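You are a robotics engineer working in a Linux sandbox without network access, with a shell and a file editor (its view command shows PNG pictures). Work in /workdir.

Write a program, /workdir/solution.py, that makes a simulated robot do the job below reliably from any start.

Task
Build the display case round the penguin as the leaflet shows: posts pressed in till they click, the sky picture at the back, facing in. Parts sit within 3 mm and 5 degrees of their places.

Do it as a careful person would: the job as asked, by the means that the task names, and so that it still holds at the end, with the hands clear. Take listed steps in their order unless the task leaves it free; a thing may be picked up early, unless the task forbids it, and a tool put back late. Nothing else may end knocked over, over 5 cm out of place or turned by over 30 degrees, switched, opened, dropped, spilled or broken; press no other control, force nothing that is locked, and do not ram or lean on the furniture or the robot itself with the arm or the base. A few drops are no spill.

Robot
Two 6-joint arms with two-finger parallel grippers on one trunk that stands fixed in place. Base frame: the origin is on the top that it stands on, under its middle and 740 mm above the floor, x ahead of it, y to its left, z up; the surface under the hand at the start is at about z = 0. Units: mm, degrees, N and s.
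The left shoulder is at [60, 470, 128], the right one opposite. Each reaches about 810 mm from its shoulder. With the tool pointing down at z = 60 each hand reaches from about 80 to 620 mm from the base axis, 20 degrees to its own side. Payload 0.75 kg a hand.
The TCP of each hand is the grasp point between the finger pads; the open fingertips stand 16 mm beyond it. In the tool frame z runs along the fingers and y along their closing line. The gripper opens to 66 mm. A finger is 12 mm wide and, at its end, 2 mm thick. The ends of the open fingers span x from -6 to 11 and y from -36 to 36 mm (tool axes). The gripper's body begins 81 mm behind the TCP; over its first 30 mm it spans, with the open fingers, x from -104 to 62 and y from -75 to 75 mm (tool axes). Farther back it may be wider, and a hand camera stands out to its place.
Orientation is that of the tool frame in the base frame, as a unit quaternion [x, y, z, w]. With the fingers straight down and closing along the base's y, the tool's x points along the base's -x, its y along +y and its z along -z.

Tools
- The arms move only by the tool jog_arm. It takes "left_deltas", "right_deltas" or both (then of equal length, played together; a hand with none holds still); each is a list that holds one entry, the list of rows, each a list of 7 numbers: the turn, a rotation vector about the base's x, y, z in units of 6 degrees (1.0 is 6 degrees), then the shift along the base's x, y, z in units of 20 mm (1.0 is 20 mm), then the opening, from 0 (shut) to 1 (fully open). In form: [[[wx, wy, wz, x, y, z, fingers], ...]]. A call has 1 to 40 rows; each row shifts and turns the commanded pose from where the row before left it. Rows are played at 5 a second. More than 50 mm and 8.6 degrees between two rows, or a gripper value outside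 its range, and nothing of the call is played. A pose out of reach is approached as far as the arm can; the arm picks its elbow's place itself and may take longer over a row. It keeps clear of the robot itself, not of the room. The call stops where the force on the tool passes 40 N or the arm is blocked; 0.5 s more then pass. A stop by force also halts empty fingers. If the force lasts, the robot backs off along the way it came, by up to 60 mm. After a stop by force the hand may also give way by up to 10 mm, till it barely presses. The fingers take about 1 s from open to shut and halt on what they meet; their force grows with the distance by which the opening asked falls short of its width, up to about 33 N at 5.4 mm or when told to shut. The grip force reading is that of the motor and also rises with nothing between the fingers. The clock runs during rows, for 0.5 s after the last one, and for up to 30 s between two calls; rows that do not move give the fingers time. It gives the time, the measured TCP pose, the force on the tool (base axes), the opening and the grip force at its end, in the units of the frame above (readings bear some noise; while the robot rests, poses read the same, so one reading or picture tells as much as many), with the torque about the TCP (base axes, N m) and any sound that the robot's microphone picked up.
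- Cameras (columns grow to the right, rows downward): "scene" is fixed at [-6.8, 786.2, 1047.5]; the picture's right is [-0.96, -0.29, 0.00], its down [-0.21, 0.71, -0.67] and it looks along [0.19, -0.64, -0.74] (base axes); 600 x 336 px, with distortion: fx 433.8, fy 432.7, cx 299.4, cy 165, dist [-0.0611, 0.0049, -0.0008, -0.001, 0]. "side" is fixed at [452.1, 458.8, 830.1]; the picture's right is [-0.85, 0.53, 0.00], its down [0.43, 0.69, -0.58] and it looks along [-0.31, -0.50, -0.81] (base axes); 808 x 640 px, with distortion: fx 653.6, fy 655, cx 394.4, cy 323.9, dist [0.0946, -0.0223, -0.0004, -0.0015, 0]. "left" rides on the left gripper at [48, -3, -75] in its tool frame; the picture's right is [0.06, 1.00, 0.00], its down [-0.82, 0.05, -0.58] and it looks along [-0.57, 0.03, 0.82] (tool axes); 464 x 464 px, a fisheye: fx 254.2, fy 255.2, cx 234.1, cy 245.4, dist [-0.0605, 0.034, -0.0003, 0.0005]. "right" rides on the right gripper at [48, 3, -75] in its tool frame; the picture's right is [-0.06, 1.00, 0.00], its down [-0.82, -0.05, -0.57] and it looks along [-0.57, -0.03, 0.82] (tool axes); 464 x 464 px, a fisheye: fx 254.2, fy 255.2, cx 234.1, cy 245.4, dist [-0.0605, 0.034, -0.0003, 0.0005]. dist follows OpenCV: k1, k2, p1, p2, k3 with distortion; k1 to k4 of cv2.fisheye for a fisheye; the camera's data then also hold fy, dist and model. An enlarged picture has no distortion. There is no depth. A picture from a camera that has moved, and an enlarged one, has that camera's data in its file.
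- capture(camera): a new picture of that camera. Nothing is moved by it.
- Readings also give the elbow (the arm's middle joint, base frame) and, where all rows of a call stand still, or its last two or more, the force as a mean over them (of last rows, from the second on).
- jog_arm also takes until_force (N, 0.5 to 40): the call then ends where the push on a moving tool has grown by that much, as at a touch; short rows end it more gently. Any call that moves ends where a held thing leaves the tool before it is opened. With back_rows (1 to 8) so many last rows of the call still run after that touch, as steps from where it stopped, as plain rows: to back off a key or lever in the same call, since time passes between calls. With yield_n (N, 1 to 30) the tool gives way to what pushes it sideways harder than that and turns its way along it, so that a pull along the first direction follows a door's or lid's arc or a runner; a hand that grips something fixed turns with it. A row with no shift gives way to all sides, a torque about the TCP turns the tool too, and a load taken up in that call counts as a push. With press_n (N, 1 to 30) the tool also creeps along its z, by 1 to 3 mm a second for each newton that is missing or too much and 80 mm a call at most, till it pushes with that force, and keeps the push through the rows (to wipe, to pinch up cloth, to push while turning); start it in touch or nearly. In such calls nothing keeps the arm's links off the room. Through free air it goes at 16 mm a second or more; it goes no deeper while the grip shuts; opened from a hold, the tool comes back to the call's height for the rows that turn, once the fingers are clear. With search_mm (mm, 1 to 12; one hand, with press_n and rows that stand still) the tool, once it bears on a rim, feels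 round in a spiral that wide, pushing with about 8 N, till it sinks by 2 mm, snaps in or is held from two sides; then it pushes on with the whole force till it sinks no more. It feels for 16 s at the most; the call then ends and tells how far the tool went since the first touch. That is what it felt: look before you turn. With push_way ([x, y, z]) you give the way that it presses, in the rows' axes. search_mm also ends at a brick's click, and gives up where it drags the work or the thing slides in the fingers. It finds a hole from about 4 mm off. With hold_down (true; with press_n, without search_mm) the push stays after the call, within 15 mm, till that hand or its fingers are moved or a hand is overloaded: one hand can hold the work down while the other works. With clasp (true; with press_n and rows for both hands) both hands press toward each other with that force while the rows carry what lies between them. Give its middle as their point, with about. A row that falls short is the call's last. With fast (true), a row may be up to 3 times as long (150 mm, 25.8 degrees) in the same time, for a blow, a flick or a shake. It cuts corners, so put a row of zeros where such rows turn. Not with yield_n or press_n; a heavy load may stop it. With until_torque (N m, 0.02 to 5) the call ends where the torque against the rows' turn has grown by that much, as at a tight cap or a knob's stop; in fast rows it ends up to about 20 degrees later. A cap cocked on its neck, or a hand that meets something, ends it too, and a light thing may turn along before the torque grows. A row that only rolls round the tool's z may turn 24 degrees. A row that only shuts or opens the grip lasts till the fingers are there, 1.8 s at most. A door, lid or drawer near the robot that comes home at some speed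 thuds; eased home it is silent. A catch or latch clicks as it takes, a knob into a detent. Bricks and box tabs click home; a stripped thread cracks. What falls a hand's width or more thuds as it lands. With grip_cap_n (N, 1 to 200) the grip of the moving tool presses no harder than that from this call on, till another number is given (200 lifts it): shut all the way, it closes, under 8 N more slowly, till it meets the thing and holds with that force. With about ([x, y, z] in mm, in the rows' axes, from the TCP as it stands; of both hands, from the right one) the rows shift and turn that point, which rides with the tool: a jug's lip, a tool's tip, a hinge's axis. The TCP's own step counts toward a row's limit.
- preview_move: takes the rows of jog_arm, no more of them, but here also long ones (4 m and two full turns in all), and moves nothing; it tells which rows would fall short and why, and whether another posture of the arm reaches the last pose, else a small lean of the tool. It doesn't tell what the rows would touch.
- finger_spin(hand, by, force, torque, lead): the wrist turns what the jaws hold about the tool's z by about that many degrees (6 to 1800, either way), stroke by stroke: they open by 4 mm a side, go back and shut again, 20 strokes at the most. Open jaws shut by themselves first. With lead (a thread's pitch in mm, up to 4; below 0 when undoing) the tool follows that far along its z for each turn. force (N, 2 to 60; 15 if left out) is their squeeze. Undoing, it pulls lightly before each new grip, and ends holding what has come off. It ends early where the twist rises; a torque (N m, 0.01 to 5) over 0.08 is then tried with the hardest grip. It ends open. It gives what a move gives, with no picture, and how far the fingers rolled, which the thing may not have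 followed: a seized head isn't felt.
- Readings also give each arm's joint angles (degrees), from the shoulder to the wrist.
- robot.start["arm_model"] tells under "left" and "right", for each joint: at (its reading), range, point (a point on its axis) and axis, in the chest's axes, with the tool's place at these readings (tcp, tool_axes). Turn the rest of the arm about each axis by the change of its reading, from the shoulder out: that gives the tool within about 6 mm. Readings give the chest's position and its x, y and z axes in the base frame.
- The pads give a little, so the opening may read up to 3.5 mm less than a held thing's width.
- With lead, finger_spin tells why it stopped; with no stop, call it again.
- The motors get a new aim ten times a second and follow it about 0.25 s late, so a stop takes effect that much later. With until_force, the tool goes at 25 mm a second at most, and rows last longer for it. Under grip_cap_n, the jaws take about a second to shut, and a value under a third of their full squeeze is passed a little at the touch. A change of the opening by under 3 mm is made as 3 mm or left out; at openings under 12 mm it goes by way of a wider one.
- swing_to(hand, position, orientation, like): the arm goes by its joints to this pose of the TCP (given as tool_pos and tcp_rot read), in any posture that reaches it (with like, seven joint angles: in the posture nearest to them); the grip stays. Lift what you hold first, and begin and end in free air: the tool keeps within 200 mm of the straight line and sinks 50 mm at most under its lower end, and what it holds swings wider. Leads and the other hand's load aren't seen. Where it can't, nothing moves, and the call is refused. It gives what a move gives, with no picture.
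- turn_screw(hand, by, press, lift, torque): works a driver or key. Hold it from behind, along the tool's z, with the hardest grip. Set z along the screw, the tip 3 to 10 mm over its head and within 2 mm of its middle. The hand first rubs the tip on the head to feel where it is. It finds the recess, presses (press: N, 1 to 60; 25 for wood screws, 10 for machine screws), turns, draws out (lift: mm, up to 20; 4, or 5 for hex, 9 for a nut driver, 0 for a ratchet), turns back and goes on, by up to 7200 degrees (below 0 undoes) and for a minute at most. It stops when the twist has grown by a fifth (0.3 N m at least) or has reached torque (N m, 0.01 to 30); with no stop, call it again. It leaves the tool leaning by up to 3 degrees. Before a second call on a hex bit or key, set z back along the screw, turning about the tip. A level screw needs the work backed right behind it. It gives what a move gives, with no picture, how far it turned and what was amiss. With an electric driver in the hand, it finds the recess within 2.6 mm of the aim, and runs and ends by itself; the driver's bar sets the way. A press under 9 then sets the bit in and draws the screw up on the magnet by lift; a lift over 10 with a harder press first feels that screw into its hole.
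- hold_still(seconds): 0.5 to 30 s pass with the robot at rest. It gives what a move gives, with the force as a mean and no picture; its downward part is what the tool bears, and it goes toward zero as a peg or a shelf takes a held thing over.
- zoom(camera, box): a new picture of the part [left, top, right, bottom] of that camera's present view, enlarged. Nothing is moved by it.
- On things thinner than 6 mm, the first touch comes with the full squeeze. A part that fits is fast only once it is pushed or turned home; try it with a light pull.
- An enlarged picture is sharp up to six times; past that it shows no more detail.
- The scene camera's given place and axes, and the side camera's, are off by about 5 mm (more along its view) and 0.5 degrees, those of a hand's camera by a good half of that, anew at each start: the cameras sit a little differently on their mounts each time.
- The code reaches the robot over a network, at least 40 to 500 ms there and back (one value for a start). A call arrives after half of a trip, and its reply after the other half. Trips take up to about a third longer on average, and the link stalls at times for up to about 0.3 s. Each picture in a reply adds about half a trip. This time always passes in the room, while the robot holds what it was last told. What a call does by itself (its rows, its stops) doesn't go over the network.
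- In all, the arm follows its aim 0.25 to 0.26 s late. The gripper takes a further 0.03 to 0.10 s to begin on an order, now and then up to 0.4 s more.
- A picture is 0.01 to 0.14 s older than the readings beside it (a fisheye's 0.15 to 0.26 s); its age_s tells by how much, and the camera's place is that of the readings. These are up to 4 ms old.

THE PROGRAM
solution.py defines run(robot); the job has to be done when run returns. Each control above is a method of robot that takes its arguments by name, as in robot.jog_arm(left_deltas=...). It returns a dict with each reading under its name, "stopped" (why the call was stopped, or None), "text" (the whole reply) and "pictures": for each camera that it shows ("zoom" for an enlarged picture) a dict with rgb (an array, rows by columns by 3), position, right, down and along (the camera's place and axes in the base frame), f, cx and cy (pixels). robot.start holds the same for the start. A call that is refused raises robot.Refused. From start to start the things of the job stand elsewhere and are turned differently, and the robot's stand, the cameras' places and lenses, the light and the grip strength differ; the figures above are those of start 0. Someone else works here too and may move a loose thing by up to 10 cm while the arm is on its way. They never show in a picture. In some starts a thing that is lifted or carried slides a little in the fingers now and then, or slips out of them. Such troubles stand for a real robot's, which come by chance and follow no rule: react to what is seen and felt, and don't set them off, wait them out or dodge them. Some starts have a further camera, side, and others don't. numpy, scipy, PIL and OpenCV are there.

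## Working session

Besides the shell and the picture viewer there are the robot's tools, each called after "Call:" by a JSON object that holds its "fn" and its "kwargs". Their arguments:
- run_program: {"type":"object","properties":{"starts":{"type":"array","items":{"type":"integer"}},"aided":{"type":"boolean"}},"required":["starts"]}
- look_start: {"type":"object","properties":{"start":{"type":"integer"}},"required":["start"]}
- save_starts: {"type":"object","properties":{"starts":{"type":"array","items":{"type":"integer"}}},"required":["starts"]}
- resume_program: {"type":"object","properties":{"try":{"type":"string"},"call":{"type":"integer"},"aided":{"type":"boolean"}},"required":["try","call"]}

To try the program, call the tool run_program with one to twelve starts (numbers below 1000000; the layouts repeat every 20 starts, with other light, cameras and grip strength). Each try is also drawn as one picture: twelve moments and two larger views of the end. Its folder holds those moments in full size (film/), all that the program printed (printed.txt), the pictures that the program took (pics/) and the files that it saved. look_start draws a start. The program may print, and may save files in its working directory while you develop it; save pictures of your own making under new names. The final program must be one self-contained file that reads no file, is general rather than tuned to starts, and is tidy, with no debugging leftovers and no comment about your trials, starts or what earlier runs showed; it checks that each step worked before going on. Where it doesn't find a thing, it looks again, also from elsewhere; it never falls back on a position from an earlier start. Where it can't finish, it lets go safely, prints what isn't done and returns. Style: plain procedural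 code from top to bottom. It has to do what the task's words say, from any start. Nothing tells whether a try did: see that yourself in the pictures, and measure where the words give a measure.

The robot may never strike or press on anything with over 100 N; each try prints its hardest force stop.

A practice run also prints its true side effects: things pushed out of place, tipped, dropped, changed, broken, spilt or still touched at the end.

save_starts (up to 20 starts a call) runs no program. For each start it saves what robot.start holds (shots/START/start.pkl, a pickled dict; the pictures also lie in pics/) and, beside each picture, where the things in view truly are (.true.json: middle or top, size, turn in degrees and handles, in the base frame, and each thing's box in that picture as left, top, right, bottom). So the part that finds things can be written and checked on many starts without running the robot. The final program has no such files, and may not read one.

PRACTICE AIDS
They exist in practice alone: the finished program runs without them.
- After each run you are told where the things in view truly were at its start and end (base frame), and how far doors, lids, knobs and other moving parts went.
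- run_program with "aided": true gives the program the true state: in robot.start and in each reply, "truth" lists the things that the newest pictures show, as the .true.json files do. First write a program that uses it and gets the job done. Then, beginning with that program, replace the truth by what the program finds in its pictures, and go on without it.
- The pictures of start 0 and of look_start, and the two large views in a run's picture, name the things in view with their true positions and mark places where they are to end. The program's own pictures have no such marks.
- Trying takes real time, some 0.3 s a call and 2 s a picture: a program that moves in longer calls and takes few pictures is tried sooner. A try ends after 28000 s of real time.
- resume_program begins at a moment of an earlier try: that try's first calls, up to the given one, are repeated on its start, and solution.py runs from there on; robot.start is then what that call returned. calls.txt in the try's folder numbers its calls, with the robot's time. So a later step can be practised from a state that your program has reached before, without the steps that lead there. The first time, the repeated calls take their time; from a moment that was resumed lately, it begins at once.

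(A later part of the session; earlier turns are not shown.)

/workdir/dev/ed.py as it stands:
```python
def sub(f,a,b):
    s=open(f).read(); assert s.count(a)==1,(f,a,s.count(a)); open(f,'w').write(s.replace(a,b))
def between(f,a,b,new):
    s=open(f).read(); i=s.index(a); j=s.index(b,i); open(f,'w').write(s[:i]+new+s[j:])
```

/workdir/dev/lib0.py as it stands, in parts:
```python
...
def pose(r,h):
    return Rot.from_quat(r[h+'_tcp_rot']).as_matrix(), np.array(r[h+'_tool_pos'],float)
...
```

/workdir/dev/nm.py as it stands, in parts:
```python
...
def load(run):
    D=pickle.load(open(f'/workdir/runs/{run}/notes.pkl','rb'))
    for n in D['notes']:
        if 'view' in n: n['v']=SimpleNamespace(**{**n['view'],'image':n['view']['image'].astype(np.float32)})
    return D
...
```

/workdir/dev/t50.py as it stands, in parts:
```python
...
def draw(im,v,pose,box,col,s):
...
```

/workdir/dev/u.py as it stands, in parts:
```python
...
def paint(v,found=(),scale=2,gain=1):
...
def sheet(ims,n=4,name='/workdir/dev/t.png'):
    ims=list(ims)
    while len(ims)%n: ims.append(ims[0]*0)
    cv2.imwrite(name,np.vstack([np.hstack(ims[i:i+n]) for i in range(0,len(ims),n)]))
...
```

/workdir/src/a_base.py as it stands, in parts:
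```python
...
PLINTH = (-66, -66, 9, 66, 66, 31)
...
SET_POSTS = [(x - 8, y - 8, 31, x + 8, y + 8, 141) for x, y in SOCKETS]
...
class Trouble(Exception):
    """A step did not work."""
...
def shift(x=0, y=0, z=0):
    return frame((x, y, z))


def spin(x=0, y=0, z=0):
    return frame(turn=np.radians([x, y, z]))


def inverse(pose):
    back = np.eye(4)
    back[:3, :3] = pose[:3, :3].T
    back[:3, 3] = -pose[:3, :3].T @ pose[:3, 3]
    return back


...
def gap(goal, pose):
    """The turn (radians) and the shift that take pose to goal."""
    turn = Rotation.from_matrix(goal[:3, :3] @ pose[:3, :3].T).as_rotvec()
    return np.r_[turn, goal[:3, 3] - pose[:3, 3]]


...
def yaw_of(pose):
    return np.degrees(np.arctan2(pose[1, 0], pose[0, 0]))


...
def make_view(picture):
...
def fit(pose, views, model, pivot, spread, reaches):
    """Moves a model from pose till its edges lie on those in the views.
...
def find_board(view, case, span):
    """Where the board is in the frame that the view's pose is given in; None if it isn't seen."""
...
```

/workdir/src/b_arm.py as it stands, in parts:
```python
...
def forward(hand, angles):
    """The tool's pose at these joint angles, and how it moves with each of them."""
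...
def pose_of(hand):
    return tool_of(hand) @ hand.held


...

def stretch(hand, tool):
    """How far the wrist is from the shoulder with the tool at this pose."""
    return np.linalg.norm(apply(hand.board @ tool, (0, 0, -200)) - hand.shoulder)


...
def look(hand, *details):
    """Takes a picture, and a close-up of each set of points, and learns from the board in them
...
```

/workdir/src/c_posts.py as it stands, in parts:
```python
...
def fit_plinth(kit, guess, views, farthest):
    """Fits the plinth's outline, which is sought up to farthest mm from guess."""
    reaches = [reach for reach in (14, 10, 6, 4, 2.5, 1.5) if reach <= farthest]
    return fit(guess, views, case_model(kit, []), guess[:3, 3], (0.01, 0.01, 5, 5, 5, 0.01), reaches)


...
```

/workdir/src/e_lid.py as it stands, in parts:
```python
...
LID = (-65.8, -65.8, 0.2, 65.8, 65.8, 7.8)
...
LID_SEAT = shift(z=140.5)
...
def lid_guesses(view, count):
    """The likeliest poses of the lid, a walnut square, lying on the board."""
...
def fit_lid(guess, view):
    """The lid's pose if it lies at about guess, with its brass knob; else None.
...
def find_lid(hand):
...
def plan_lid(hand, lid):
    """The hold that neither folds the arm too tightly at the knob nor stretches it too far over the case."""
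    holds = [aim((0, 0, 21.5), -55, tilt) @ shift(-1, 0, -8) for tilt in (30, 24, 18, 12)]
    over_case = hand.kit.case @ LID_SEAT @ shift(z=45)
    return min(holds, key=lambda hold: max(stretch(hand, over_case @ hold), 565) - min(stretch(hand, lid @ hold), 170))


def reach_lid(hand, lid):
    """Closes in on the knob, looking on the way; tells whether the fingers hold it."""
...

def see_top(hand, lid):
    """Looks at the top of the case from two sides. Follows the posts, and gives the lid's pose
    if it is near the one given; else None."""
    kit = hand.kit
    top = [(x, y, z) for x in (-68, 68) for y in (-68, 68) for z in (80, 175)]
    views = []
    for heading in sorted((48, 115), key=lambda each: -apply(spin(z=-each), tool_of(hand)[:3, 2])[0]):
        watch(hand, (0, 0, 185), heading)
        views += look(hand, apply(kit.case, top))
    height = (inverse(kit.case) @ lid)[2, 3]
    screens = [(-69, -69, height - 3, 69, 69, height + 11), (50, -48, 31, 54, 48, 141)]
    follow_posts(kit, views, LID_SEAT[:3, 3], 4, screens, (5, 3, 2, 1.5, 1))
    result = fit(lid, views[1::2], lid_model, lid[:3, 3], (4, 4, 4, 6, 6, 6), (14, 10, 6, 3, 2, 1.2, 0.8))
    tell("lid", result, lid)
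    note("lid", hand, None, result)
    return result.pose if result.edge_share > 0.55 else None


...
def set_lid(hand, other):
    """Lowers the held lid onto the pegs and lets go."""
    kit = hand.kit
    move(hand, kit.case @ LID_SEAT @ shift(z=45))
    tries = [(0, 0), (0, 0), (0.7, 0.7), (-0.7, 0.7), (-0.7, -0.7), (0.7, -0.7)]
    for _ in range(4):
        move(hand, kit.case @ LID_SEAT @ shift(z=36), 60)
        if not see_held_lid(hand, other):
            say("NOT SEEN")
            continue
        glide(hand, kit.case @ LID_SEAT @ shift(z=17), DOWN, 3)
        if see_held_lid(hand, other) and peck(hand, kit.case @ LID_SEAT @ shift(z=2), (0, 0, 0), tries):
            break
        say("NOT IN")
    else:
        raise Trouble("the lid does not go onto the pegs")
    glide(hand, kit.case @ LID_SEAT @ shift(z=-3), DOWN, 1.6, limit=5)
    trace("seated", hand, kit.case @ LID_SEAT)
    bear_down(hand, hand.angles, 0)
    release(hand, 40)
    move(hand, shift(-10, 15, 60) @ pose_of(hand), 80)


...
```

View /workdir/dev/t.png

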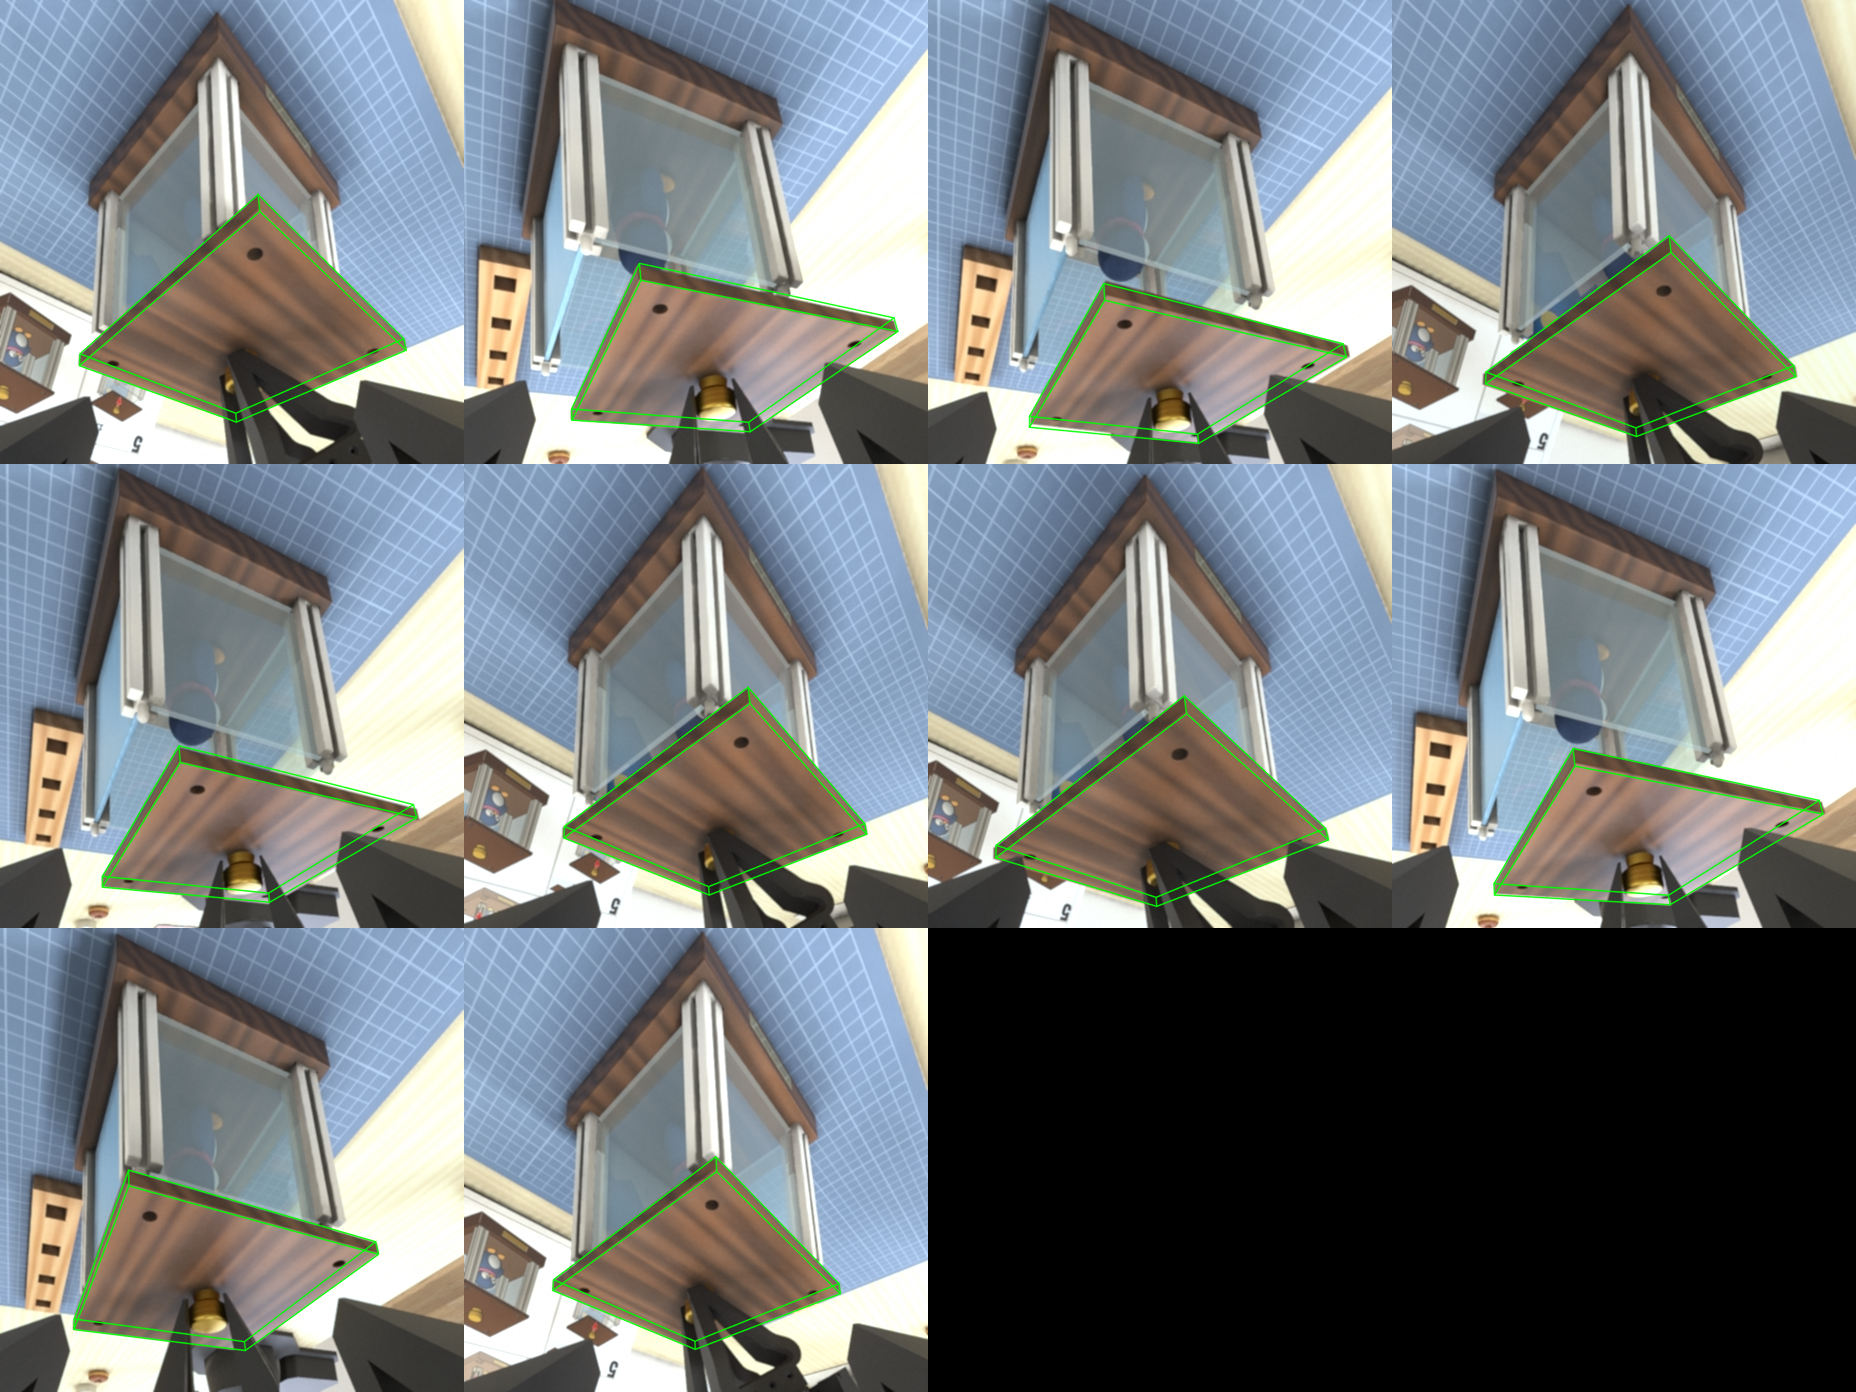

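```bash
cd /workdir/dev; cat > t109.py <<'E'
from t50 import *
import glob,json
from PIL import Image
exec(open('/workdir/src/c_posts.py').read().split('def see_case')[0])
exec(open('/workdir/src/e_lid.py').read().split('def find_lid')[0])
tell=say=lambda *a:0
P=shift(325,50); D='/workdir/runs/036_start401/pics/'
def get(n):
    p=json.load(open(D+n+'.json')); p['rgb']=np.array(Image.open(D+n+'.png').convert('RGB')); v=make_view(p); v.pose=inverse(P)@v.pose; return v
ims=[]
for n in '000_left 673_left 694_left 702_left 705_left 707_left 724_right 755_right'.split():
    v=get(n); b=find_board(v,np.eye(4),60)
    if b is None: print(n,'none'); ims.append(paint(v,scale=1)); continue
    g=v.pose.copy(); v.pose=inverse(b.pose)@v.pose
    c=fit_plinth(SimpleNamespace(posts=SET_POSTS),np.eye(4),[v],10)
    L=[fit_lid(x,v) for x in lid_guesses(v,3)]; L=[(gap(l,np.eye(4))*DEG) for l in L if l is not None]
    print(n,'cam',v.pose[:3,3],'err',gap(v.pose,g)*DEG,'case',(gap(c.pose,np.eye(4))*DEG)[2:5],c.edges,L[:1])
    im=paint(v,scale=1); draw(im,v,c.pose,PLINTH,(0,255,0),1); ims.append(im)
ims+= [cv2.resize(cv2.imread(f'/workdir/runs/036_start401/film/{k}.png')[20:260,120:400],(464,464)) for k in ('08_619s','09_726s','10_850s','11_956s')]
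sheet(ims)
E
python3 t109.py
```

```text
000_left cam [-12.2  233.45 353.73] err [-0.44 -2.41  2.73  2.3  -2.65 -1.97] case [-0.26  0.29 -0.2 ] 33 [array([ -1.18,  -0.85,  -3.25, -67.47, 277.72,  14.68])]
673_left cam [ 84.7  174.75 251.81] err [ 1.42 -0.72  3.1  -4.5  -6.05  0.51] case [-0.02 -0.48  1.19] 24 []
694_left cam [ 78.85 169.01 259.6 ] err [ 1.34 -0.66  3.13 -4.55 -6.29  1.  ] case [ 0.32 -0.94  1.33] 24 []
702_left cam [-51.1  298.11 329.02] err [-0.38 -2.34  2.67 -2.5  -8.49 -1.18] case [-0.01 -1.12  0.76] 31 [array([ -0.04,  -0.75,  -3.1 , -68.57, 279.  ,   9.91])]
705_left cam [-125.21  366.63  181.5 ] err [ 0.04 -1.04  2.77  0.79 -3.07  1.6 ] case [ 0.05 -0.52 -0.48] 18 [array([ -0.05,  -0.09,  -3.18, -69.12, 279.05,   8.07])]
707_left cam [-120.9   356.7   112.88] err [ 0.2  -1.09  2.5   1.2  -3.    1.38] case [ 0.04 -0.4  -1.18] 19 [array([  0.18,   0.05,  -3.19, -68.99, 278.71,   8.02])]
724_right cam [-153.04 -165.93  302.92] err [ 0.29 -3.43  3.37 -5.74 -0.83 -2.38] case [-1.15  5.02  2.14] 8 []
755_right cam [  -2.12 -296.05  346.32] err [ 0.25 -2.68  2.7  -0.82  1.45 -1.98] case [-1.14  4.55  2.85] 26 []
```

View /workdir/dev/t.png

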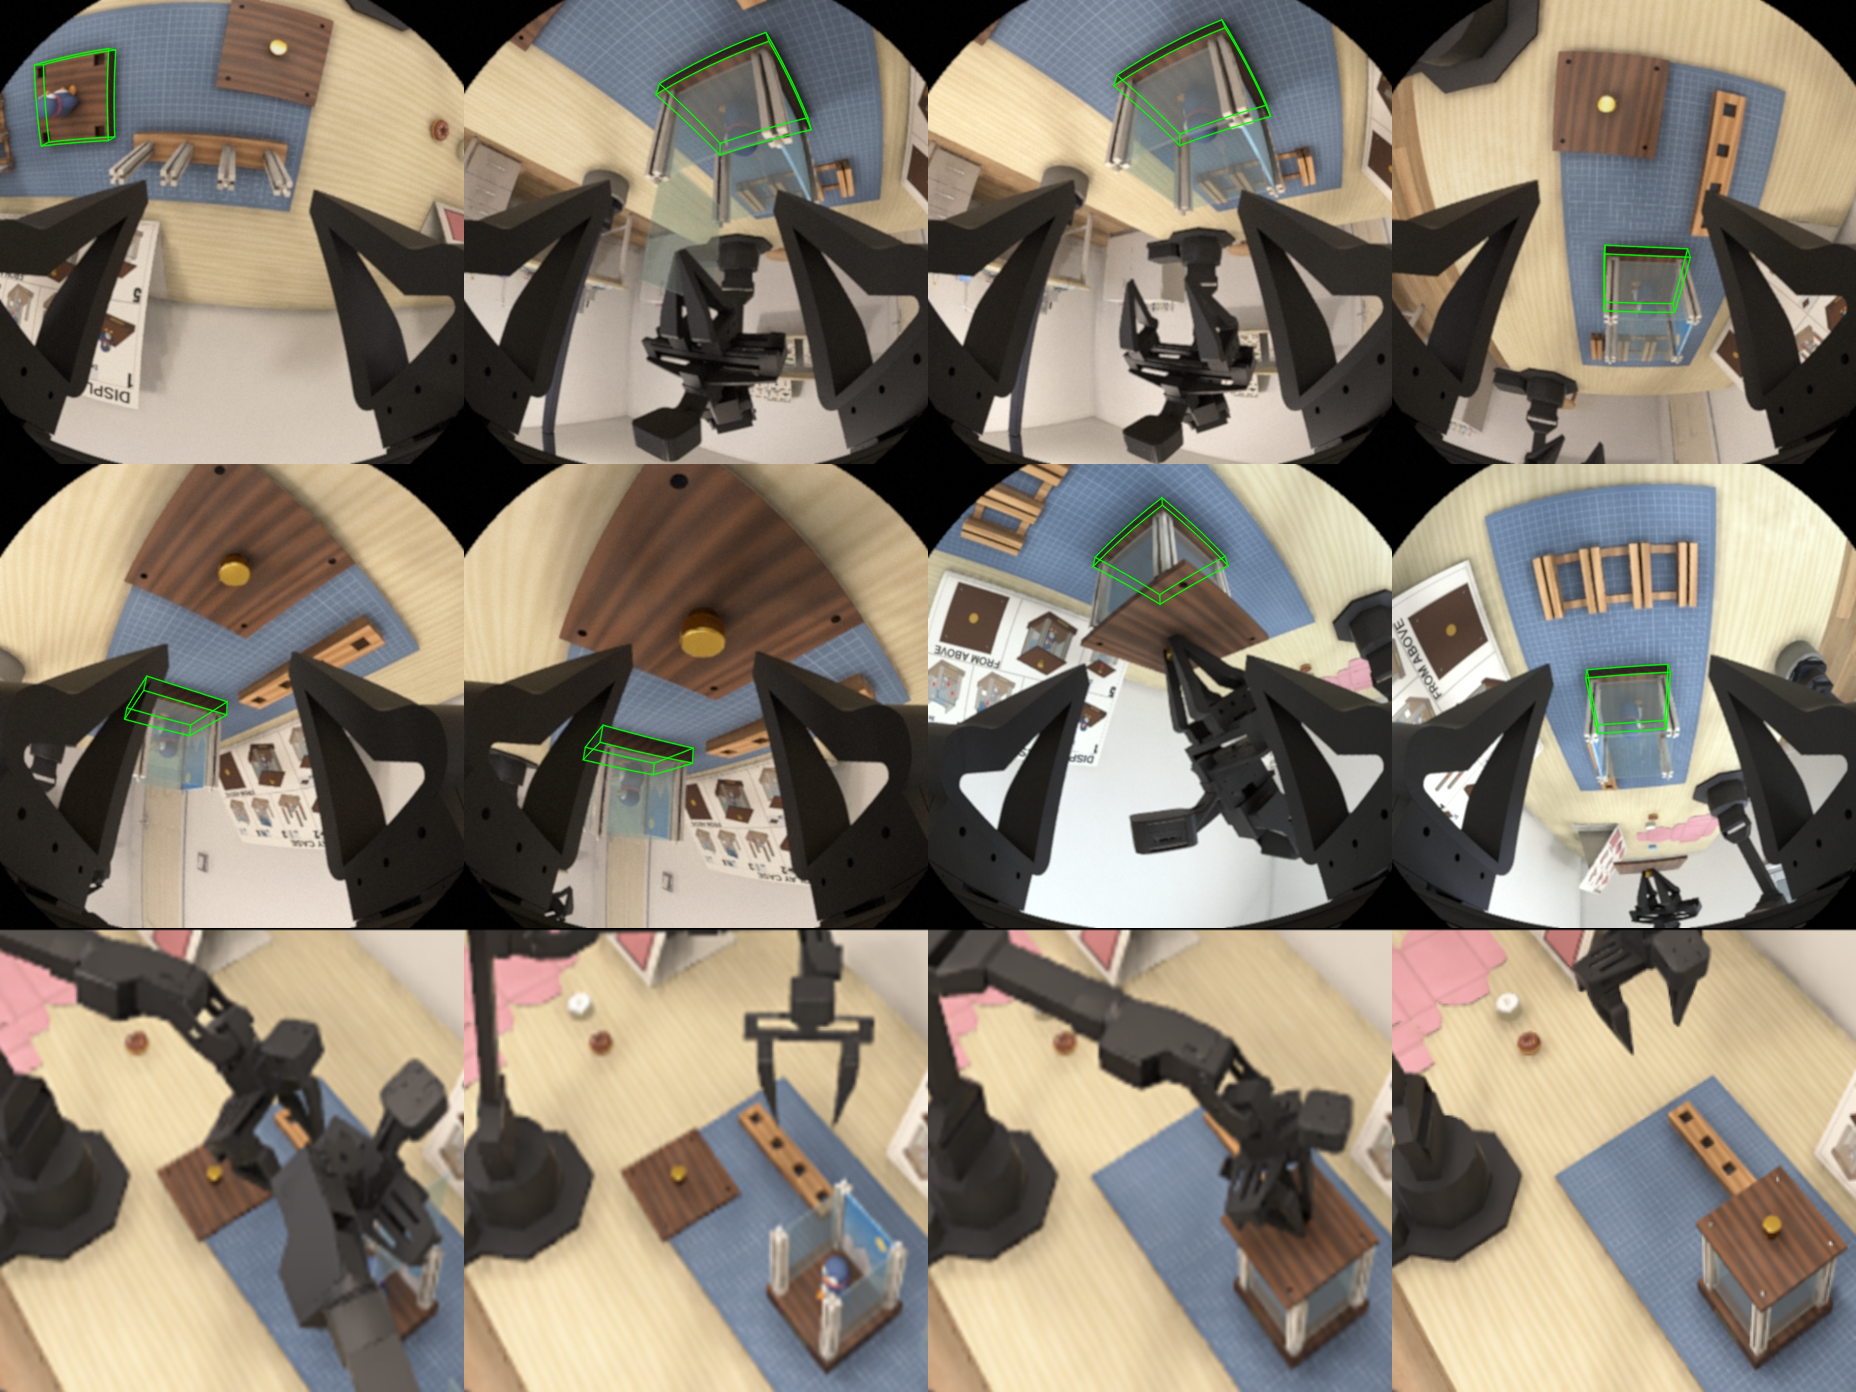

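```bash
cd /workdir/src; cat > x13.py <<'E'


plain_move = move
plain_play = play
LOG = dict(on=False)


def play(hand, rows):
    done = plain_play(hand, rows)
    if LOG["on"] and hand.name == "left":
        say("     play", len(rows), gap(pose_of(hand), np.eye(4))[3:], "cmd", (inverse(hand.board) @ forward(hand, hand.command + hand.error)[0] @ hand.held)[:3, 3],
            "q", np.degrees(hand.angles), "err", np.degrees(hand.error), "sag", np.degrees(hand.sag), hand.force, hand.reply["text"][:0], hand.reply["left_elbow"])
        say("        ", [l for l in hand.reply["text"].split("\n") if ":" not in l or "row" in l])
    return done


def move(hand, goal, speed=150):
    plain_move(hand, goal, speed)
    if LOG["on"] and hand.name == "left" and hand.origin is not None:
        other = hand.kit.hands[1]
        view = look(other)[0]
        tell("     CASE", fit_plinth(hand.kit, hand.kit.case, [view], 10), np.eye(4))


plain_take_lid = take_lid


def take_lid(hand):
    LOG["on"] = True
    plain_take_lid(hand)
E
./mk x13.py
```

```text
unused []
long lines [1022, 1444, 1470, 1471]
```

Call:
{"fn": "run_program", "kwargs": {"starts": [401]}}

```text
start 401: the program ran to its end; ended at 885 s after 710 calls; force stops 0; side effects: none; picture: runs/037_start401/film.png
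truly, at the start (base frame, mm): sky pane middle [420.0, -165.0, 68.0], turned -90.0 degrees; clear pane middle [360.0, -165.0, 68.0], turned -90.0 degrees; clear pane middle [300.0, -165.0, 68.0], turned -90.0 degrees; clear pane middle [240.0, -165.0, 68.0], turned -90.0 degrees; case lid middle [256.0, 329.0, 22.0], turned -93.0 degrees; grooved corner post middle [405.0, 340.0, 75.0], turned -90.0 degrees; grooved corner post middle [405.0, 285.0, 75.0], turned -90.0 degrees; grooved corner post middle [405.0, 230.0, 75.0], turned -90.0 degrees; grooved corner post middle [405.0, 175.0, 75.0], turned -90.0 degrees; penguin plinth middle [325.0, 50.0, 54.0], turned -90.0 degrees; blue work board middle [345.0, 50.0, 16.0], turned -90.0 degrees; display case leaflet middle [634.0, -27.0, 133.0], turned -90.0 degrees; clay doughnut middle [290.0, 630.0, 9.0], turned 90.0 degrees
truly, at the end (base frame, mm): sky pane middle [376.0, 50.0, 86.0], turned -90.0 degrees; clear pane middle [325.0, -1.0, 86.0], turned 180.0 degrees; clear pane middle [273.0, 50.0, 86.0], turned -90.0 degrees; clear pane middle [325.0, 102.0, 86.0], turned 0.0 degrees; case lid middle [325.0, 50.0, 154.0], turned -90.0 degrees; grooved corner post middle [377.0, -2.0, 83.0], turned -90.0 degrees; grooved corner post middle [273.0, -2.0, 83.0], turned -90.0 degrees; grooved corner post middle [273.0, 102.0, 83.0], turned -90.0 degrees; grooved corner post middle [377.0, 102.0, 83.0], turned -89.0 degrees; penguin plinth middle [325.0, 50.0, 54.0], turned -90.0 degrees; blue work board middle [345.0, 50.0, 16.0], turned -90.0 degrees; display case leaflet middle [634.0, -27.0, 133.0], turned -90.0 degrees; clay doughnut middle [290.0, 630.0, 9.0], turned 90.0 degrees
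truly, parts that move: pink mailer right inner wall turns from 90 (shut) to 0 (open) degrees: 0 at the start, 0 to 0 on the way, 0 at the end; pink mailer right wall top turns from 90 (shut) to 0 (open) degrees: 0 at the start, 0 to 0 on the way, 0 at the end
The display case is built.
```

```bash
cd /workdir; sed -n '/ LID/,$p' runs/037_start401/say.txt | grep -v glide | grep -v '\[\]$' | cut -c1-260 | head -60; sed -n '/ LID/,$p' runs/037_start401/say.txt | grep -A1 play | head -4 | cut -c1-400
```

```text
 625   771 n145 LID
 630   781 n145      play 4 [-52.26 256.1  250.54] cmd [-54.54 257.92 249.2 ] q [ 35.95 -16.21 102.33   1.33  95.43 -56.18] err [-0.38 -0.8   1.23 -1.27 -2.21  1.71] sag [ 0.28 -0.77  1.12 -0.33 -1.01  0.01] [ 1.9 -2.6  1.9]  [38.0, 485.9, 432.9]
 631   781 n146 lid [ 0.04 -0.6   0.9   1.04  0.5   0.55] e 98 0.91
 631   781 n146 knob 20 [-68.73 278.94   9.55] -3.1010817987195
 631   781 n146 hold 29.999999999999993
 632   785 n146      play 10 [-86.58 299.91 138.2 ] cmd [-84.99 299.93 135.11] q [ 13.1  -41.07 146.76  26.57  56.6  -59.22] err [-0.53 -1.02  0.79 -1.03 -2.08  1.81] sag [ 0.26 -0.39  0.92 -0.42 -0.91 -0.02] [2.3 0.3 1.2]  [-88.8, 504.2, 393.0]
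 633   786 n146      play 1 [-86.58 299.92 138.  ] cmd [-84.99 299.93 135.11] q [ 13.07 -41.13 146.86  26.66  56.48 -59.33] err [-0.53 -1.02  0.79 -1.03 -2.08  1.81] sag [ 0.35 -0.02  0.72 -0.19 -1.21  0.07] [ 1.1 -0.6  0.9]  [-88.8, 504.2, 393.0]
 634   786 n147 lid [-0.15  0.57 -0.15 -0.32  0.17 -1.5 ] e 82 0.82
 634   786 n147 knob 20 [-69.05 279.11   8.05] -3.248492838584308
 635   789 n147      play 8 [-83.64 295.88  70.04] cmd [-82.53 295.61  64.98] q [ 16.13 -30.3  155.52  34.11  39.66 -68.46] err [-2.84 -1.01  0.63  0.23 -0.72 -0.72] sag [ 0.35 -0.02  0.72 -0.19 -1.21  0.07] [ 0.6 -1.2  1.1]  [-35.9, 498.1, 417.0]
 636   789 n147 lid [ 0.05 -0.01  0.51  0.53  0.3   0.67] e 85 0.83
 636   789 n147 knob 20 [-68.52 279.41   8.72] -2.7390546344551234
 637   790 n147      play 2 [-79.72 293.58  65.94] cmd [-78.54 292.74  60.41] q [ 16.72 -28.64 155.62  35.5   37.56 -69.22] err [-2.84 -1.01  0.63  0.23 -0.72 -0.72] sag [ 0.52  0.26  0.52  0.06 -1.68  0.16] [1.  1.1 2.7]  [-28.0, 496.2, 420.1]
 638   792 n147      play 2 [-76.87 290.91  61.25] cmd [-75.93 290.16  55.41] q [ 17.57 -26.84 155.62  36.62  35.67 -70.18] err [-2.84 -1.01  0.63  0.23 -0.72 -0.72] sag [ 0.85  0.5   0.52  0.06 -1.87  0.16] [-0.1  0.7  1.9]  [-18.0, 495.1, 423.0]
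 639   793 n147      play 2 [-74.74 288.82  55.43] cmd [-74.12 287.99  50.08] q [ 18.03 -24.93 155.85  38.53  33.84 -72.07] err [-2.84 -1.01  0.63  0.23 -0.72 -0.72] sag [ 0.85  0.5   0.52  0.34 -1.98 -0.09] [0.3 0.7 2. ]  [-9.0, 493.1, 425.1]
 640   794 n147      play 2 [-73.26 285.71  50.02] cmd [-72.67 285.83  44.67] q [ 19.26 -23.37 156.21  40.11  31.46 -73.06] err [-2.84 -1.01  0.63  0.23 -0.72 -0.72] sag [ 0.96  0.5   0.52  0.34 -2.08 -0.08] [ 2.2 -0.3  0.5]  [-1.1, 491.0, 426.8]
 641   795 n147      play 2 [-71.87 284.28  44.69] cmd [-71.29 284.23  39.09] q [ 19.91 -21.87 156.54  41.84  29.54 -74.66] err [-2.84 -1.01  0.63  0.23 -0.72 -0.72] sag [ 0.77  0.5   0.52  0.65 -2.08 -0.49] [0.6 1.  2.8]  [7.1, 489.0, 429.0]
 642   796 n147      play 2 [-71.5  283.17  41.62] cmd [-70.54 283.25  35.92] q [ 20.24 -20.96 156.71  43.11  28.62 -75.99] err [-2.84 -1.01  0.63  0.23 -0.72 -0.72] sag [ 0.56  0.62  0.52  1.32 -1.93 -1.23] [0.8 0.4 2.1]  [11.1, 488.0, 429.1]
 643   798 n147      play 2 [-71.09 282.92  40.63] cmd [-69.94 282.78  34.13] q [ 20.32 -20.68 156.81  43.71  28.19 -76.43] err [-2.84 -1.01  0.63  0.23 -0.72 -0.72] sag [ 0.46  0.73  0.52  1.68 -1.93 -1.52] [1.4 0.8 2.5]  [13.2, 486.9, 430.0]
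 644   799 n147      play 2 [-71.13 281.94  38.95] cmd [-69.54 282.42  32.79] q [ 20.63 -20.13 156.82  44.22  27.78 -77.02] err [-2.84 -1.01  0.63  0.23 -0.72 -0.72] sag [ 0.45  1.05  0.52  2.15 -1.93 -2.1 ] [-0.4 -0.3  1.9]  [16.1, 487.1, 429.9]
 645   800 n147      play 2 [-71.42 281.66  37.34] cmd [-68.97 282.32  31.65] q [ 20.43 -19.62 156.89  45.27  27.77 -77.54] err [-2.84 -1.01  0.63  0.23 -0.72 -0.72] sag [ 0.2   1.05  0.52  2.44 -1.93 -2.33] [ 0.7 -0.1  1.5]  [18.0, 484.9, 431.1]
 646   802 n147      play 4 [-69.84 281.79  37.14] cmd [-68.97 282.32  31.65] q [ 20.07 -19.32 156.88  46.44  27.58 -78.92] err [-2.84 -1.01  0.63  0.23 -0.72 -0.72] sag [ 0.2   1.05  0.52  2.44 -1.93 -2.62] [0.1 0.1 4.7]  [19.0, 485.2, 431.0]
 647   804 n147      play 4 [-69.94 281.87  37.05] cmd [-68.97 282.32  31.65] q [ 20.19 -19.33 156.85  46.02  27.54 -78.43] err [-2.84 -1.01  0.63  0.23 -0.72 -0.72] sag [ 0.2   1.05  0.52  2.44 -1.93 -2.62] [ 2.2 -1.2  1.3]  [19.0, 485.2, 431.0]
 647   804 n147   taken  l -0.1 0.3 0.2 | 0.3 -0.2 -0.6 F 2.2 -1.2 1.3 w 20.7 31.3
 648   806 n147      play 8 [-70.59 277.09  37.13] cmd [-62.95 275.96  39.53] q [ 20.42 -25.97 154.19  36.43  34.63 -66.98] err [-2.84 -1.01  0.63  0.23 -0.72 -0.72] sag [ 0.2   1.05  0.52  2.44 -1.93 -2.62] [-0.9 -0.4 -4. ]  [-13.0, 497.2, 423.8]
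 649   806 n148      CASE [-0.01  0.   -0.17 -0.19  0.7  -0.03] e 8 0.53
 650   809 n148      play 8 [-66.08 273.89 185.32] cmd [-62.92 273.59 188.93] q [ 20.68 -37.65 130.59  21.52  65.78 -45.23] err [-2.84 -1.01  0.63  0.23 -0.72 -0.72] sag [ 0.11  1.15  0.02  1.23 -1.65 -1.59] [ 0.2 -0.4 -4.1]  [-66.9, 518.2, 402.0]
 651   809 n149      CASE [-0.01  0.   -0.15 -0.25  0.68 -0.03] e 8 0.53
 652   813 n149      play 13 [ -0.82  -3.01 175.57] cmd [  1.33  -6.13 179.85] q [60.25  8.41 89.51 -1.55 53.77  3.07] err [-2.84 -1.01  0.63  0.23 -0.72 -0.72] sag [ 0.03  0.33  0.22  0.07 -1.09 -0.43] [-2.8  4.7 -3.8]  [111.2, 381.1, 415.8]
 653   813 n150      CASE [-0.01  0.   -0.14 -0.1   0.69 -0.03] e 8 0.53
 654   815 n150      play 3 [ -0.06  -1.74 172.37] cmd [  2.01   0.37 183.11] q [60.15  8.31 90.3  -1.73 52.99  3.59] err [-2.84 -1.01  0.63  0.23 -0.72 -0.72] sag [-0.06 -0.05 -0.11 -0.08 -0.71  0.1 ] [ 2.8 -5.8  0.2]  [110.9, 382.0, 416.1]
 655   815 n151      CASE [-0.01  0.   -0.14 -0.11  0.62 -0.03] e 8 0.53
 661   821 n155 posts [ 0.   -0.   -0.2   0.71  0.35  0.  ] e 297 0.75
 661   821 n155 lid [ -1.93  -0.79  -0.67 -18.31 -13.44   0.13] e 125 0.69
 662   824 n156      play 2 [-16.17 -13.42 172.65] cmd [-13.45 -11.95 171.58] q [59.91  8.13 90.54 -1.97 52.77  3.82] err [-2.84 -1.01  0.63  0.23 -0.72 -0.72] sag [-0.07 -0.8   0.24 -0.08 -0.72  0.17] [-0.3 -0.3  0.4]  [111.1, 382.9, 416.9]
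 663   825 n156      play 2 [-13.47  -9.89 168.74] cmd [-11.2   -9.98 168.58] q [59.36  8.44 90.63 -1.75 53.13  3.19] err [-2.84 -1.01  0.63  0.23 -0.72 -0.72] sag [-0.12 -0.74  0.24 -0.08 -0.56  0.16] [-1.3  0.2 -0.5]  [112.1, 382.2, 416.1]
 664   826 n156      play 2 [-12.2   -8.59 165.81] cmd [ -8.84  -8.13 165.58] q [59.12  8.7  90.72 -1.64 53.18  2.9 ] err [-2.84 -1.01  0.63  0.23 -0.72 -0.72] sag [-0.12 -0.59  0.24 -0.14 -0.38  0.16] [0.5 0.6 0. ]  [114.1, 381.0, 416.1]
 665   827 n156      play 2 [ -9.96  -7.07 163.55] cmd [ -6.45  -6.31 162.58] q [58.76  8.82 90.95 -1.5  52.89  2.29] err [-2.84 -1.01  0.63  0.23 -0.72 -0.72] sag [-0.12 -0.59  0.24 -0.14 -0.38  0.16] [-1.7  0.5  0.6]  [113.7, 379.9, 415.0]
 666   828 n156      play 2 [ -6.93  -5.03 160.49] cmd [ -4.29  -4.63 159.84] q [58.32  9.05 91.16 -1.42 52.65  1.83] err [-2.84 -1.01  0.63  0.23 -0.72 -0.72] sag [-0.12 -0.56  0.24 -0.15 -0.38  0.16] [ 0.8 -0.5  0.4]  [116.1, 379.9, 415.0]
 667   829 n156      play 2 [ -6.36  -4.98 159.98] cmd [ -3.25  -3.77 158.49] q [58.29  9.04 91.3  -1.51 52.41  1.94] err [-2.84 -1.01  0.63  0.23 -0.72 -0.72] sag [-0.12 -0.56  0.24 -0.15 -0.38  0.16] [ 1.  -0.5  0.9]  [116.1, 379.9, 415.0]
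 668   830 n156      play 2 [ -4.87  -3.75 158.09] cmd [ -2.35  -2.97 157.29] q [57.97  9.15 91.49 -1.23 52.22  1.41] err [-2.84 -1.01  0.63  0.23 -0.72 -0.72] sag [-0.21 -0.56  0.24 -0.15 -0.38 -0.01] [ 0.3 -1.7  1.8]  [116.1, 379.9, 415.0]
 669   832 n156      play 2 [ -3.91  -2.06 155.94] cmd [ -1.47  -2.16 156.09] q [57.69  9.18 91.81 -1.03 52.08  1.37] err [-2.84 -1.01  0.63  0.23 -0.72 -0.72] sag [-0.21 -0.56  0.24 -0.15 -0.38 -0.01] [-0.2  0.4 -0.2]  [116.9, 379.9, 415.0]
 675   837 n160 posts [ 0.   -0.    0.01  0.03 -0.01  0.  ] e 301 0.85
 675   837 n160 lid [ 0.25  0.2   0.16  0.93 -0.29 -1.17] e 144 0.80
 676   840 n161      play 2 [ -2.33  -1.85 153.41] cmd [  0.58  -1.3  153.33] q [57.56  9.28 91.91 -0.93 51.98  1.36] err [-2.84 -1.01  0.63  0.23 -0.72 -0.72] sag [-0.21 -0.56  0.24 -0.15 -0.38 -0.01] [ 1.  -1.2  0.6]  [116.9, 379.9, 415.0]
 677   841 n161      play 2 [ -1.98  -0.43 150.83] cmd [  1.59  -0.18 151.73] q [57.35  9.3  92.33 -0.7  51.72  1.16] err [-2.84 -1.01  0.63  0.23 -0.72 -0.72] sag [-0.21 -0.56  0.24 -0.15 -0.38 -0.23] [ 0.9 -1.6 -0.1]  [117.9, 380.0, 414.1]
 678   842 n161      play 2 [ -1.39   0.04 150.32] cmd [  2.43   0.24 150.13] q [57.27  9.33 92.38 -0.67 51.61  0.43] err [-2.84 -1.01  0.63  0.23 -0.72 -0.72] sag [-0.21 -0.56  0.24 -0.15 -0.4  -0.37] [ 0.  -0.6  0.6]  [117.9, 380.0, 414.1]
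 679   843 n161      play 2 [ -0.06  -0.   149.43] cmd [  2.97   0.42 148.53] q [57.06  9.36 92.59 -0.43 51.13  0.32] err [-2.84 -1.01  0.63  0.23 -0.72 -0.72] sag [-0.21 -0.56  0.24 -0.15 -0.71 -0.23] [ 0.7 -1.1  1.3]  [117.9, 380.0, 414.1]
 680   844 n161      play 2 [ -0.38   0.57 147.42] cmd [  2.84   0.62 146.93] q [57.05  9.32 93.05 -0.43 50.72  0.32] err [-2.84 -1.01  0.63  0.23 -0.72 -0.72] sag [-0.21 -0.56  0.24 -0.15 -0.71 -0.23] [ 0.2 -0.5  0.3]  [117.9, 380.0, 414.1]
 681   845 n161      play 2 [  0.07   0.22 146.76] cmd [  2.88   0.54 145.33] q [57.    9.36 93.18 -0.34 50.4   0.23] err [-2.84 -1.01  0.63  0.23 -0.72 -0.72] sag [-0.21 -0.56  0.24 -0.15 -0.71 -0.23] [ 0.4 -1.5  1.1]  [118.8, 380.1, 414.3]
 682   846 n161      play 2 [  0.38   0.23 145.46] cmd [  2.69   0.63 143.73] q [56.96  9.44 93.32 -0.32 50.18  0.19] err [-2.84 -1.01  0.63  0.23 -0.72 -0.72] sag [-0.21 -0.56  0.24 -0.21 -0.71 -0.15] [-0.6 -0.7  2.8]  [118.9, 379.1, 414.0]
 683   848 n161      play 2 [  0.51   0.06 145.19] cmd [  2.34   0.72 142.38] q [56.94  9.4  93.47 -0.25 49.91  0.13] err [-2.84 -1.01  0.63  0.23 -0.72 -0.72] sag [-0.21 -0.56  0.24 -0.24 -0.71 -0.09] [-1.5  0.6  7.5]  [118.9, 379.1, 414.0]
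 683   848 n161 peck
 684   849 n161      play 2 [  0.48  -0.   145.19] cmd [  3.31   0.57 149.51] q [56.98  9.33 93.62 -0.36 49.7   0.27] err [-2.84 -1.01  0.63  0.23 -0.72 -0.72] sag [-0.21 -0.56  0.24 -0.24 -0.71 -0.09] [ 0.3 -1.2  2.7]  [119.0, 379.8, 414.0]
 685   850 n161      play 2 [ -0.48   1.44 144.47] cmd [  3.15   0.79 158.35] q [56.9   9.33 93.61 -0.15 50.2   0.05] err [-2.84 -1.01  0.63  0.23 -0.72 -0.72] sag [-0.21 -0.56  0.24 -0.24 -0.71 -0.09] [ 0.5 -3.6 -1.6]  [119.0, 379.8, 414.0]
 686   851 n161      play 2 [  0.01   0.43 145.14] cmd [  3.53  -0.13 147.  ] q [56.88  9.33 93.58 -0.02 49.92 -0.04] err [-2.84 -1.01  0.63  0.23 -0.72 -0.72] sag [-0.21 -0.56 -0.07 -0.24 -0.52 -0.09] [-0.1 -1.5  1.1]  [119.0, 379.8, 414.0]
 687   852 n161      play 2 [ -0.06   0.47 144.89] cmd [  3.37  -0.14 145.8 ] q [56.93  9.34 93.59 -0.16 49.92  0.03] err [-2.84 -1.01  0.63  0.23 -0.72 -0.72] sag [-0.21 -0.56 -0.07 -0.39 -0.5  -0.  ] [-0.7 -1.   0.7]  [119.0, 379.8, 414.0]
 688   853 n161      play 2 [  0.     0.24 144.78] cmd [  3.25  -0.17 144.6 ] q [56.97  9.33 93.66 -0.26 49.77  0.11] err [-2.84 -1.01  0.63  0.23 -0.72 -0.72] sag [-0.21 -0.56 -0.07 -0.39 -0.5  -0.  ] [ 0.9 -0.7  2.7]  [118.0, 380.1, 413.9]
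 689   854 n161      play 2 [  0.09  -0.12 144.68] cmd [  3.09  -0.09 143.4 ] q [57.04  9.32 93.73 -0.39 49.6   0.35] err [-2.84 -1.01  0.63  0.23 -0.72 -0.72] sag [-0.21 -0.56 -0.07 -0.39 -0.5  -0.  ] [-0.5  0.7  0.7]  [119.0, 380.1, 414.1]
 690   856 n161      play 2 [  0.09   0.35 142.93] cmd [  2.89   0.17 142.2 ] q [57.04  9.37 93.98 -0.5  49.37  0.3 ] err [-2.84 -1.01  0.63  0.23 -0.72 -0.72] sag [-0.21 -0.56 -0.07 -0.39 -0.5  -0.  ] [ 0.8 -0.9  0.9]  [119.0, 380.1, 414.1]
 630   781 n145      play 4 [-52.26 256.1  250.54] cmd [-54.54 257.92 249.2 ] q [ 35.95 -16.21 102.33   1.33  95.43 -56.18] err [-0.38 -0.8   1.23 -1.27 -2.21  1.71] sag [ 0.28 -0.77  1.12 -0.33 -1.01  0.01] [ 1.9 -2.6  1.9]  [38.0, 485.9, 432.9]
 630   781 n145          []
--
 632   785 n146      play 10 [-86.58 299.91 138.2 ] cmd [-84.99 299.93 135.11] q [ 13.1  -41.07 146.76  26.57  56.6  -59.22] err [-0.53 -1.02  0.79 -1.03 -2.08  1.81] sag [ 0.26 -0.39  0.92 -0.42 -0.91 -0.02] [2.3 0.3 1.2]  [-88.8, 504.2, 393.0]
```

```bash
cd /workdir/src; PYTHONPATH=../dev python3 - <<'E'
from ed import *
between('e_lid.py','def take_lid(hand)','def see_top','''def take_lid(hand):
    """Lifts the lid and brings it beside the case. The lid blinds the camera, and what was learnt
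    with the arm folded at the knob holds only there, so the hand goes by its look from above."""
    for _ in range(4):
        lid = find_lid(hand)
        error, sag = hand.error, hand.sag
        if reach_lid(hand, lid):
            move(hand, shift(z=30) @ hand.origin, 40)
            hand.error, hand.sag = error, sag
            move(hand, shift(*hand.origin[:2, 3], 200) @ spin(z=yaw_of(hand.origin)))
            move(hand, hand.kit.case @ LID_SEAT @ shift(0, 150, 60))
            return
        move(hand, shift(z=60) @ pose_of(hand), 80)
    raise Trouble("the lid's knob cannot be gripped")


''')
sub('e_lid.py','''    result = fit(lid, views[1::2], lid_model, lid[:3, 3], (4, 4, 4, 6, 6, 6), (14, 10, 6, 3, 2, 1.2, 0.8))
''','''    guesses = [shift(x, y) @ lid for x, y in product((0, -16, 16), repeat=2)]
    results = [fit(guess, views[1::2], lid_model, guess[:3, 3], (4, 4, 4, 6, 6, 6), (14, 10, 6, 3, 2, 1.2, 0.8))
               for guess in guesses]
    result = max(results, key=lambda each: each.edges)
''')
sub('e_lid.py','''    move(hand, kit.case @ LID_SEAT @ shift(z=45))
''','''    move(hand, kit.case @ LID_SEAT @ shift(z=55))
''')
sub('e_lid.py','LID_SEAT @ shift(z=45)\n    return min','LID_SEAT @ shift(z=55)\n    return min')
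E
./mk; cd ..; cat > dev/lidoff <<'E'
#!/bin/bash
for d in /workdir/runs/$1_*; do echo -n "${d##*start} "; sed -n '/ LID/,$p' $d/say.txt | grep -E 'hold ' | head -1 | awk '{printf "tilt %d ", $5+.5}'; sed -n '/ LID/,$p' $d/say.txt | sed -n '/ posts /,$p' | grep -m1 ' lid ' | cut -c16-; done
E
chmod +x dev/lidoff; dev/lidoff 031; dev/lidoff 035; sed -i 's/^def stretch/def stretch/' src/b_arm.py
```

```text
unused []
long lines [1022, 1453]
203  lid [-0.13  0.26  0.31 -5.31 -0.28  0.06] e 141 0.78
300  lid [-0.6  -0.53 -0.14  0.89  1.27 -5.7 ] e 137 0.76
301  lid [ -1.84  -0.92   0.02 -13.37 -13.29   1.09] e 129 0.72
302  lid [-0.58 -0.36  0.3  -2.84  0.35 -0.18] e 120 0.67
303  lid [-0.36  0.39  0.61 -6.79 -0.53  0.9 ] e 134 0.74
304  lid [-1.52 -0.62  0.14  0.23 -1.83  4.58] e 125 0.69
305  lid [ 0.2  -1.03  0.77  2.24  2.4   5.21] e 130 0.72
306  lid [ 0.44 -2.21 -0.06 -4.71 -5.45  0.46] e 114 0.63
307  lid [-0.65 -1.65  0.57 -2.14 -3.04  2.97] e 118 0.66
308 309  lid [-1.04 -1.72 -0.41 -2.3  -5.72  2.06] e 139 0.77
310  lid [ 0.97 -1.3   1.56  7.51  8.6   6.86] e 128 0.71
320 tilt 30  lid [-0.68 -0.34 -0.01 10.65  5.2  -9.52] e 154 0.86
321 tilt 30  lid [ -0.02   4.79   2.97  -8.88 -10.67  -0.17] e 65 0.36
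322 323 tilt 30  lid [ 1.02  0.46  4.8  -3.57 -1.85 -9.44] e 110 0.61
324 tilt 30  lid [-1.08 -0.28  0.34 -1.96 -1.13  2.05] e 124 0.69
328 tilt 18  lid [-0.5  -0.86  0.39 -3.91 -1.2  -1.98] e 132 0.73
```

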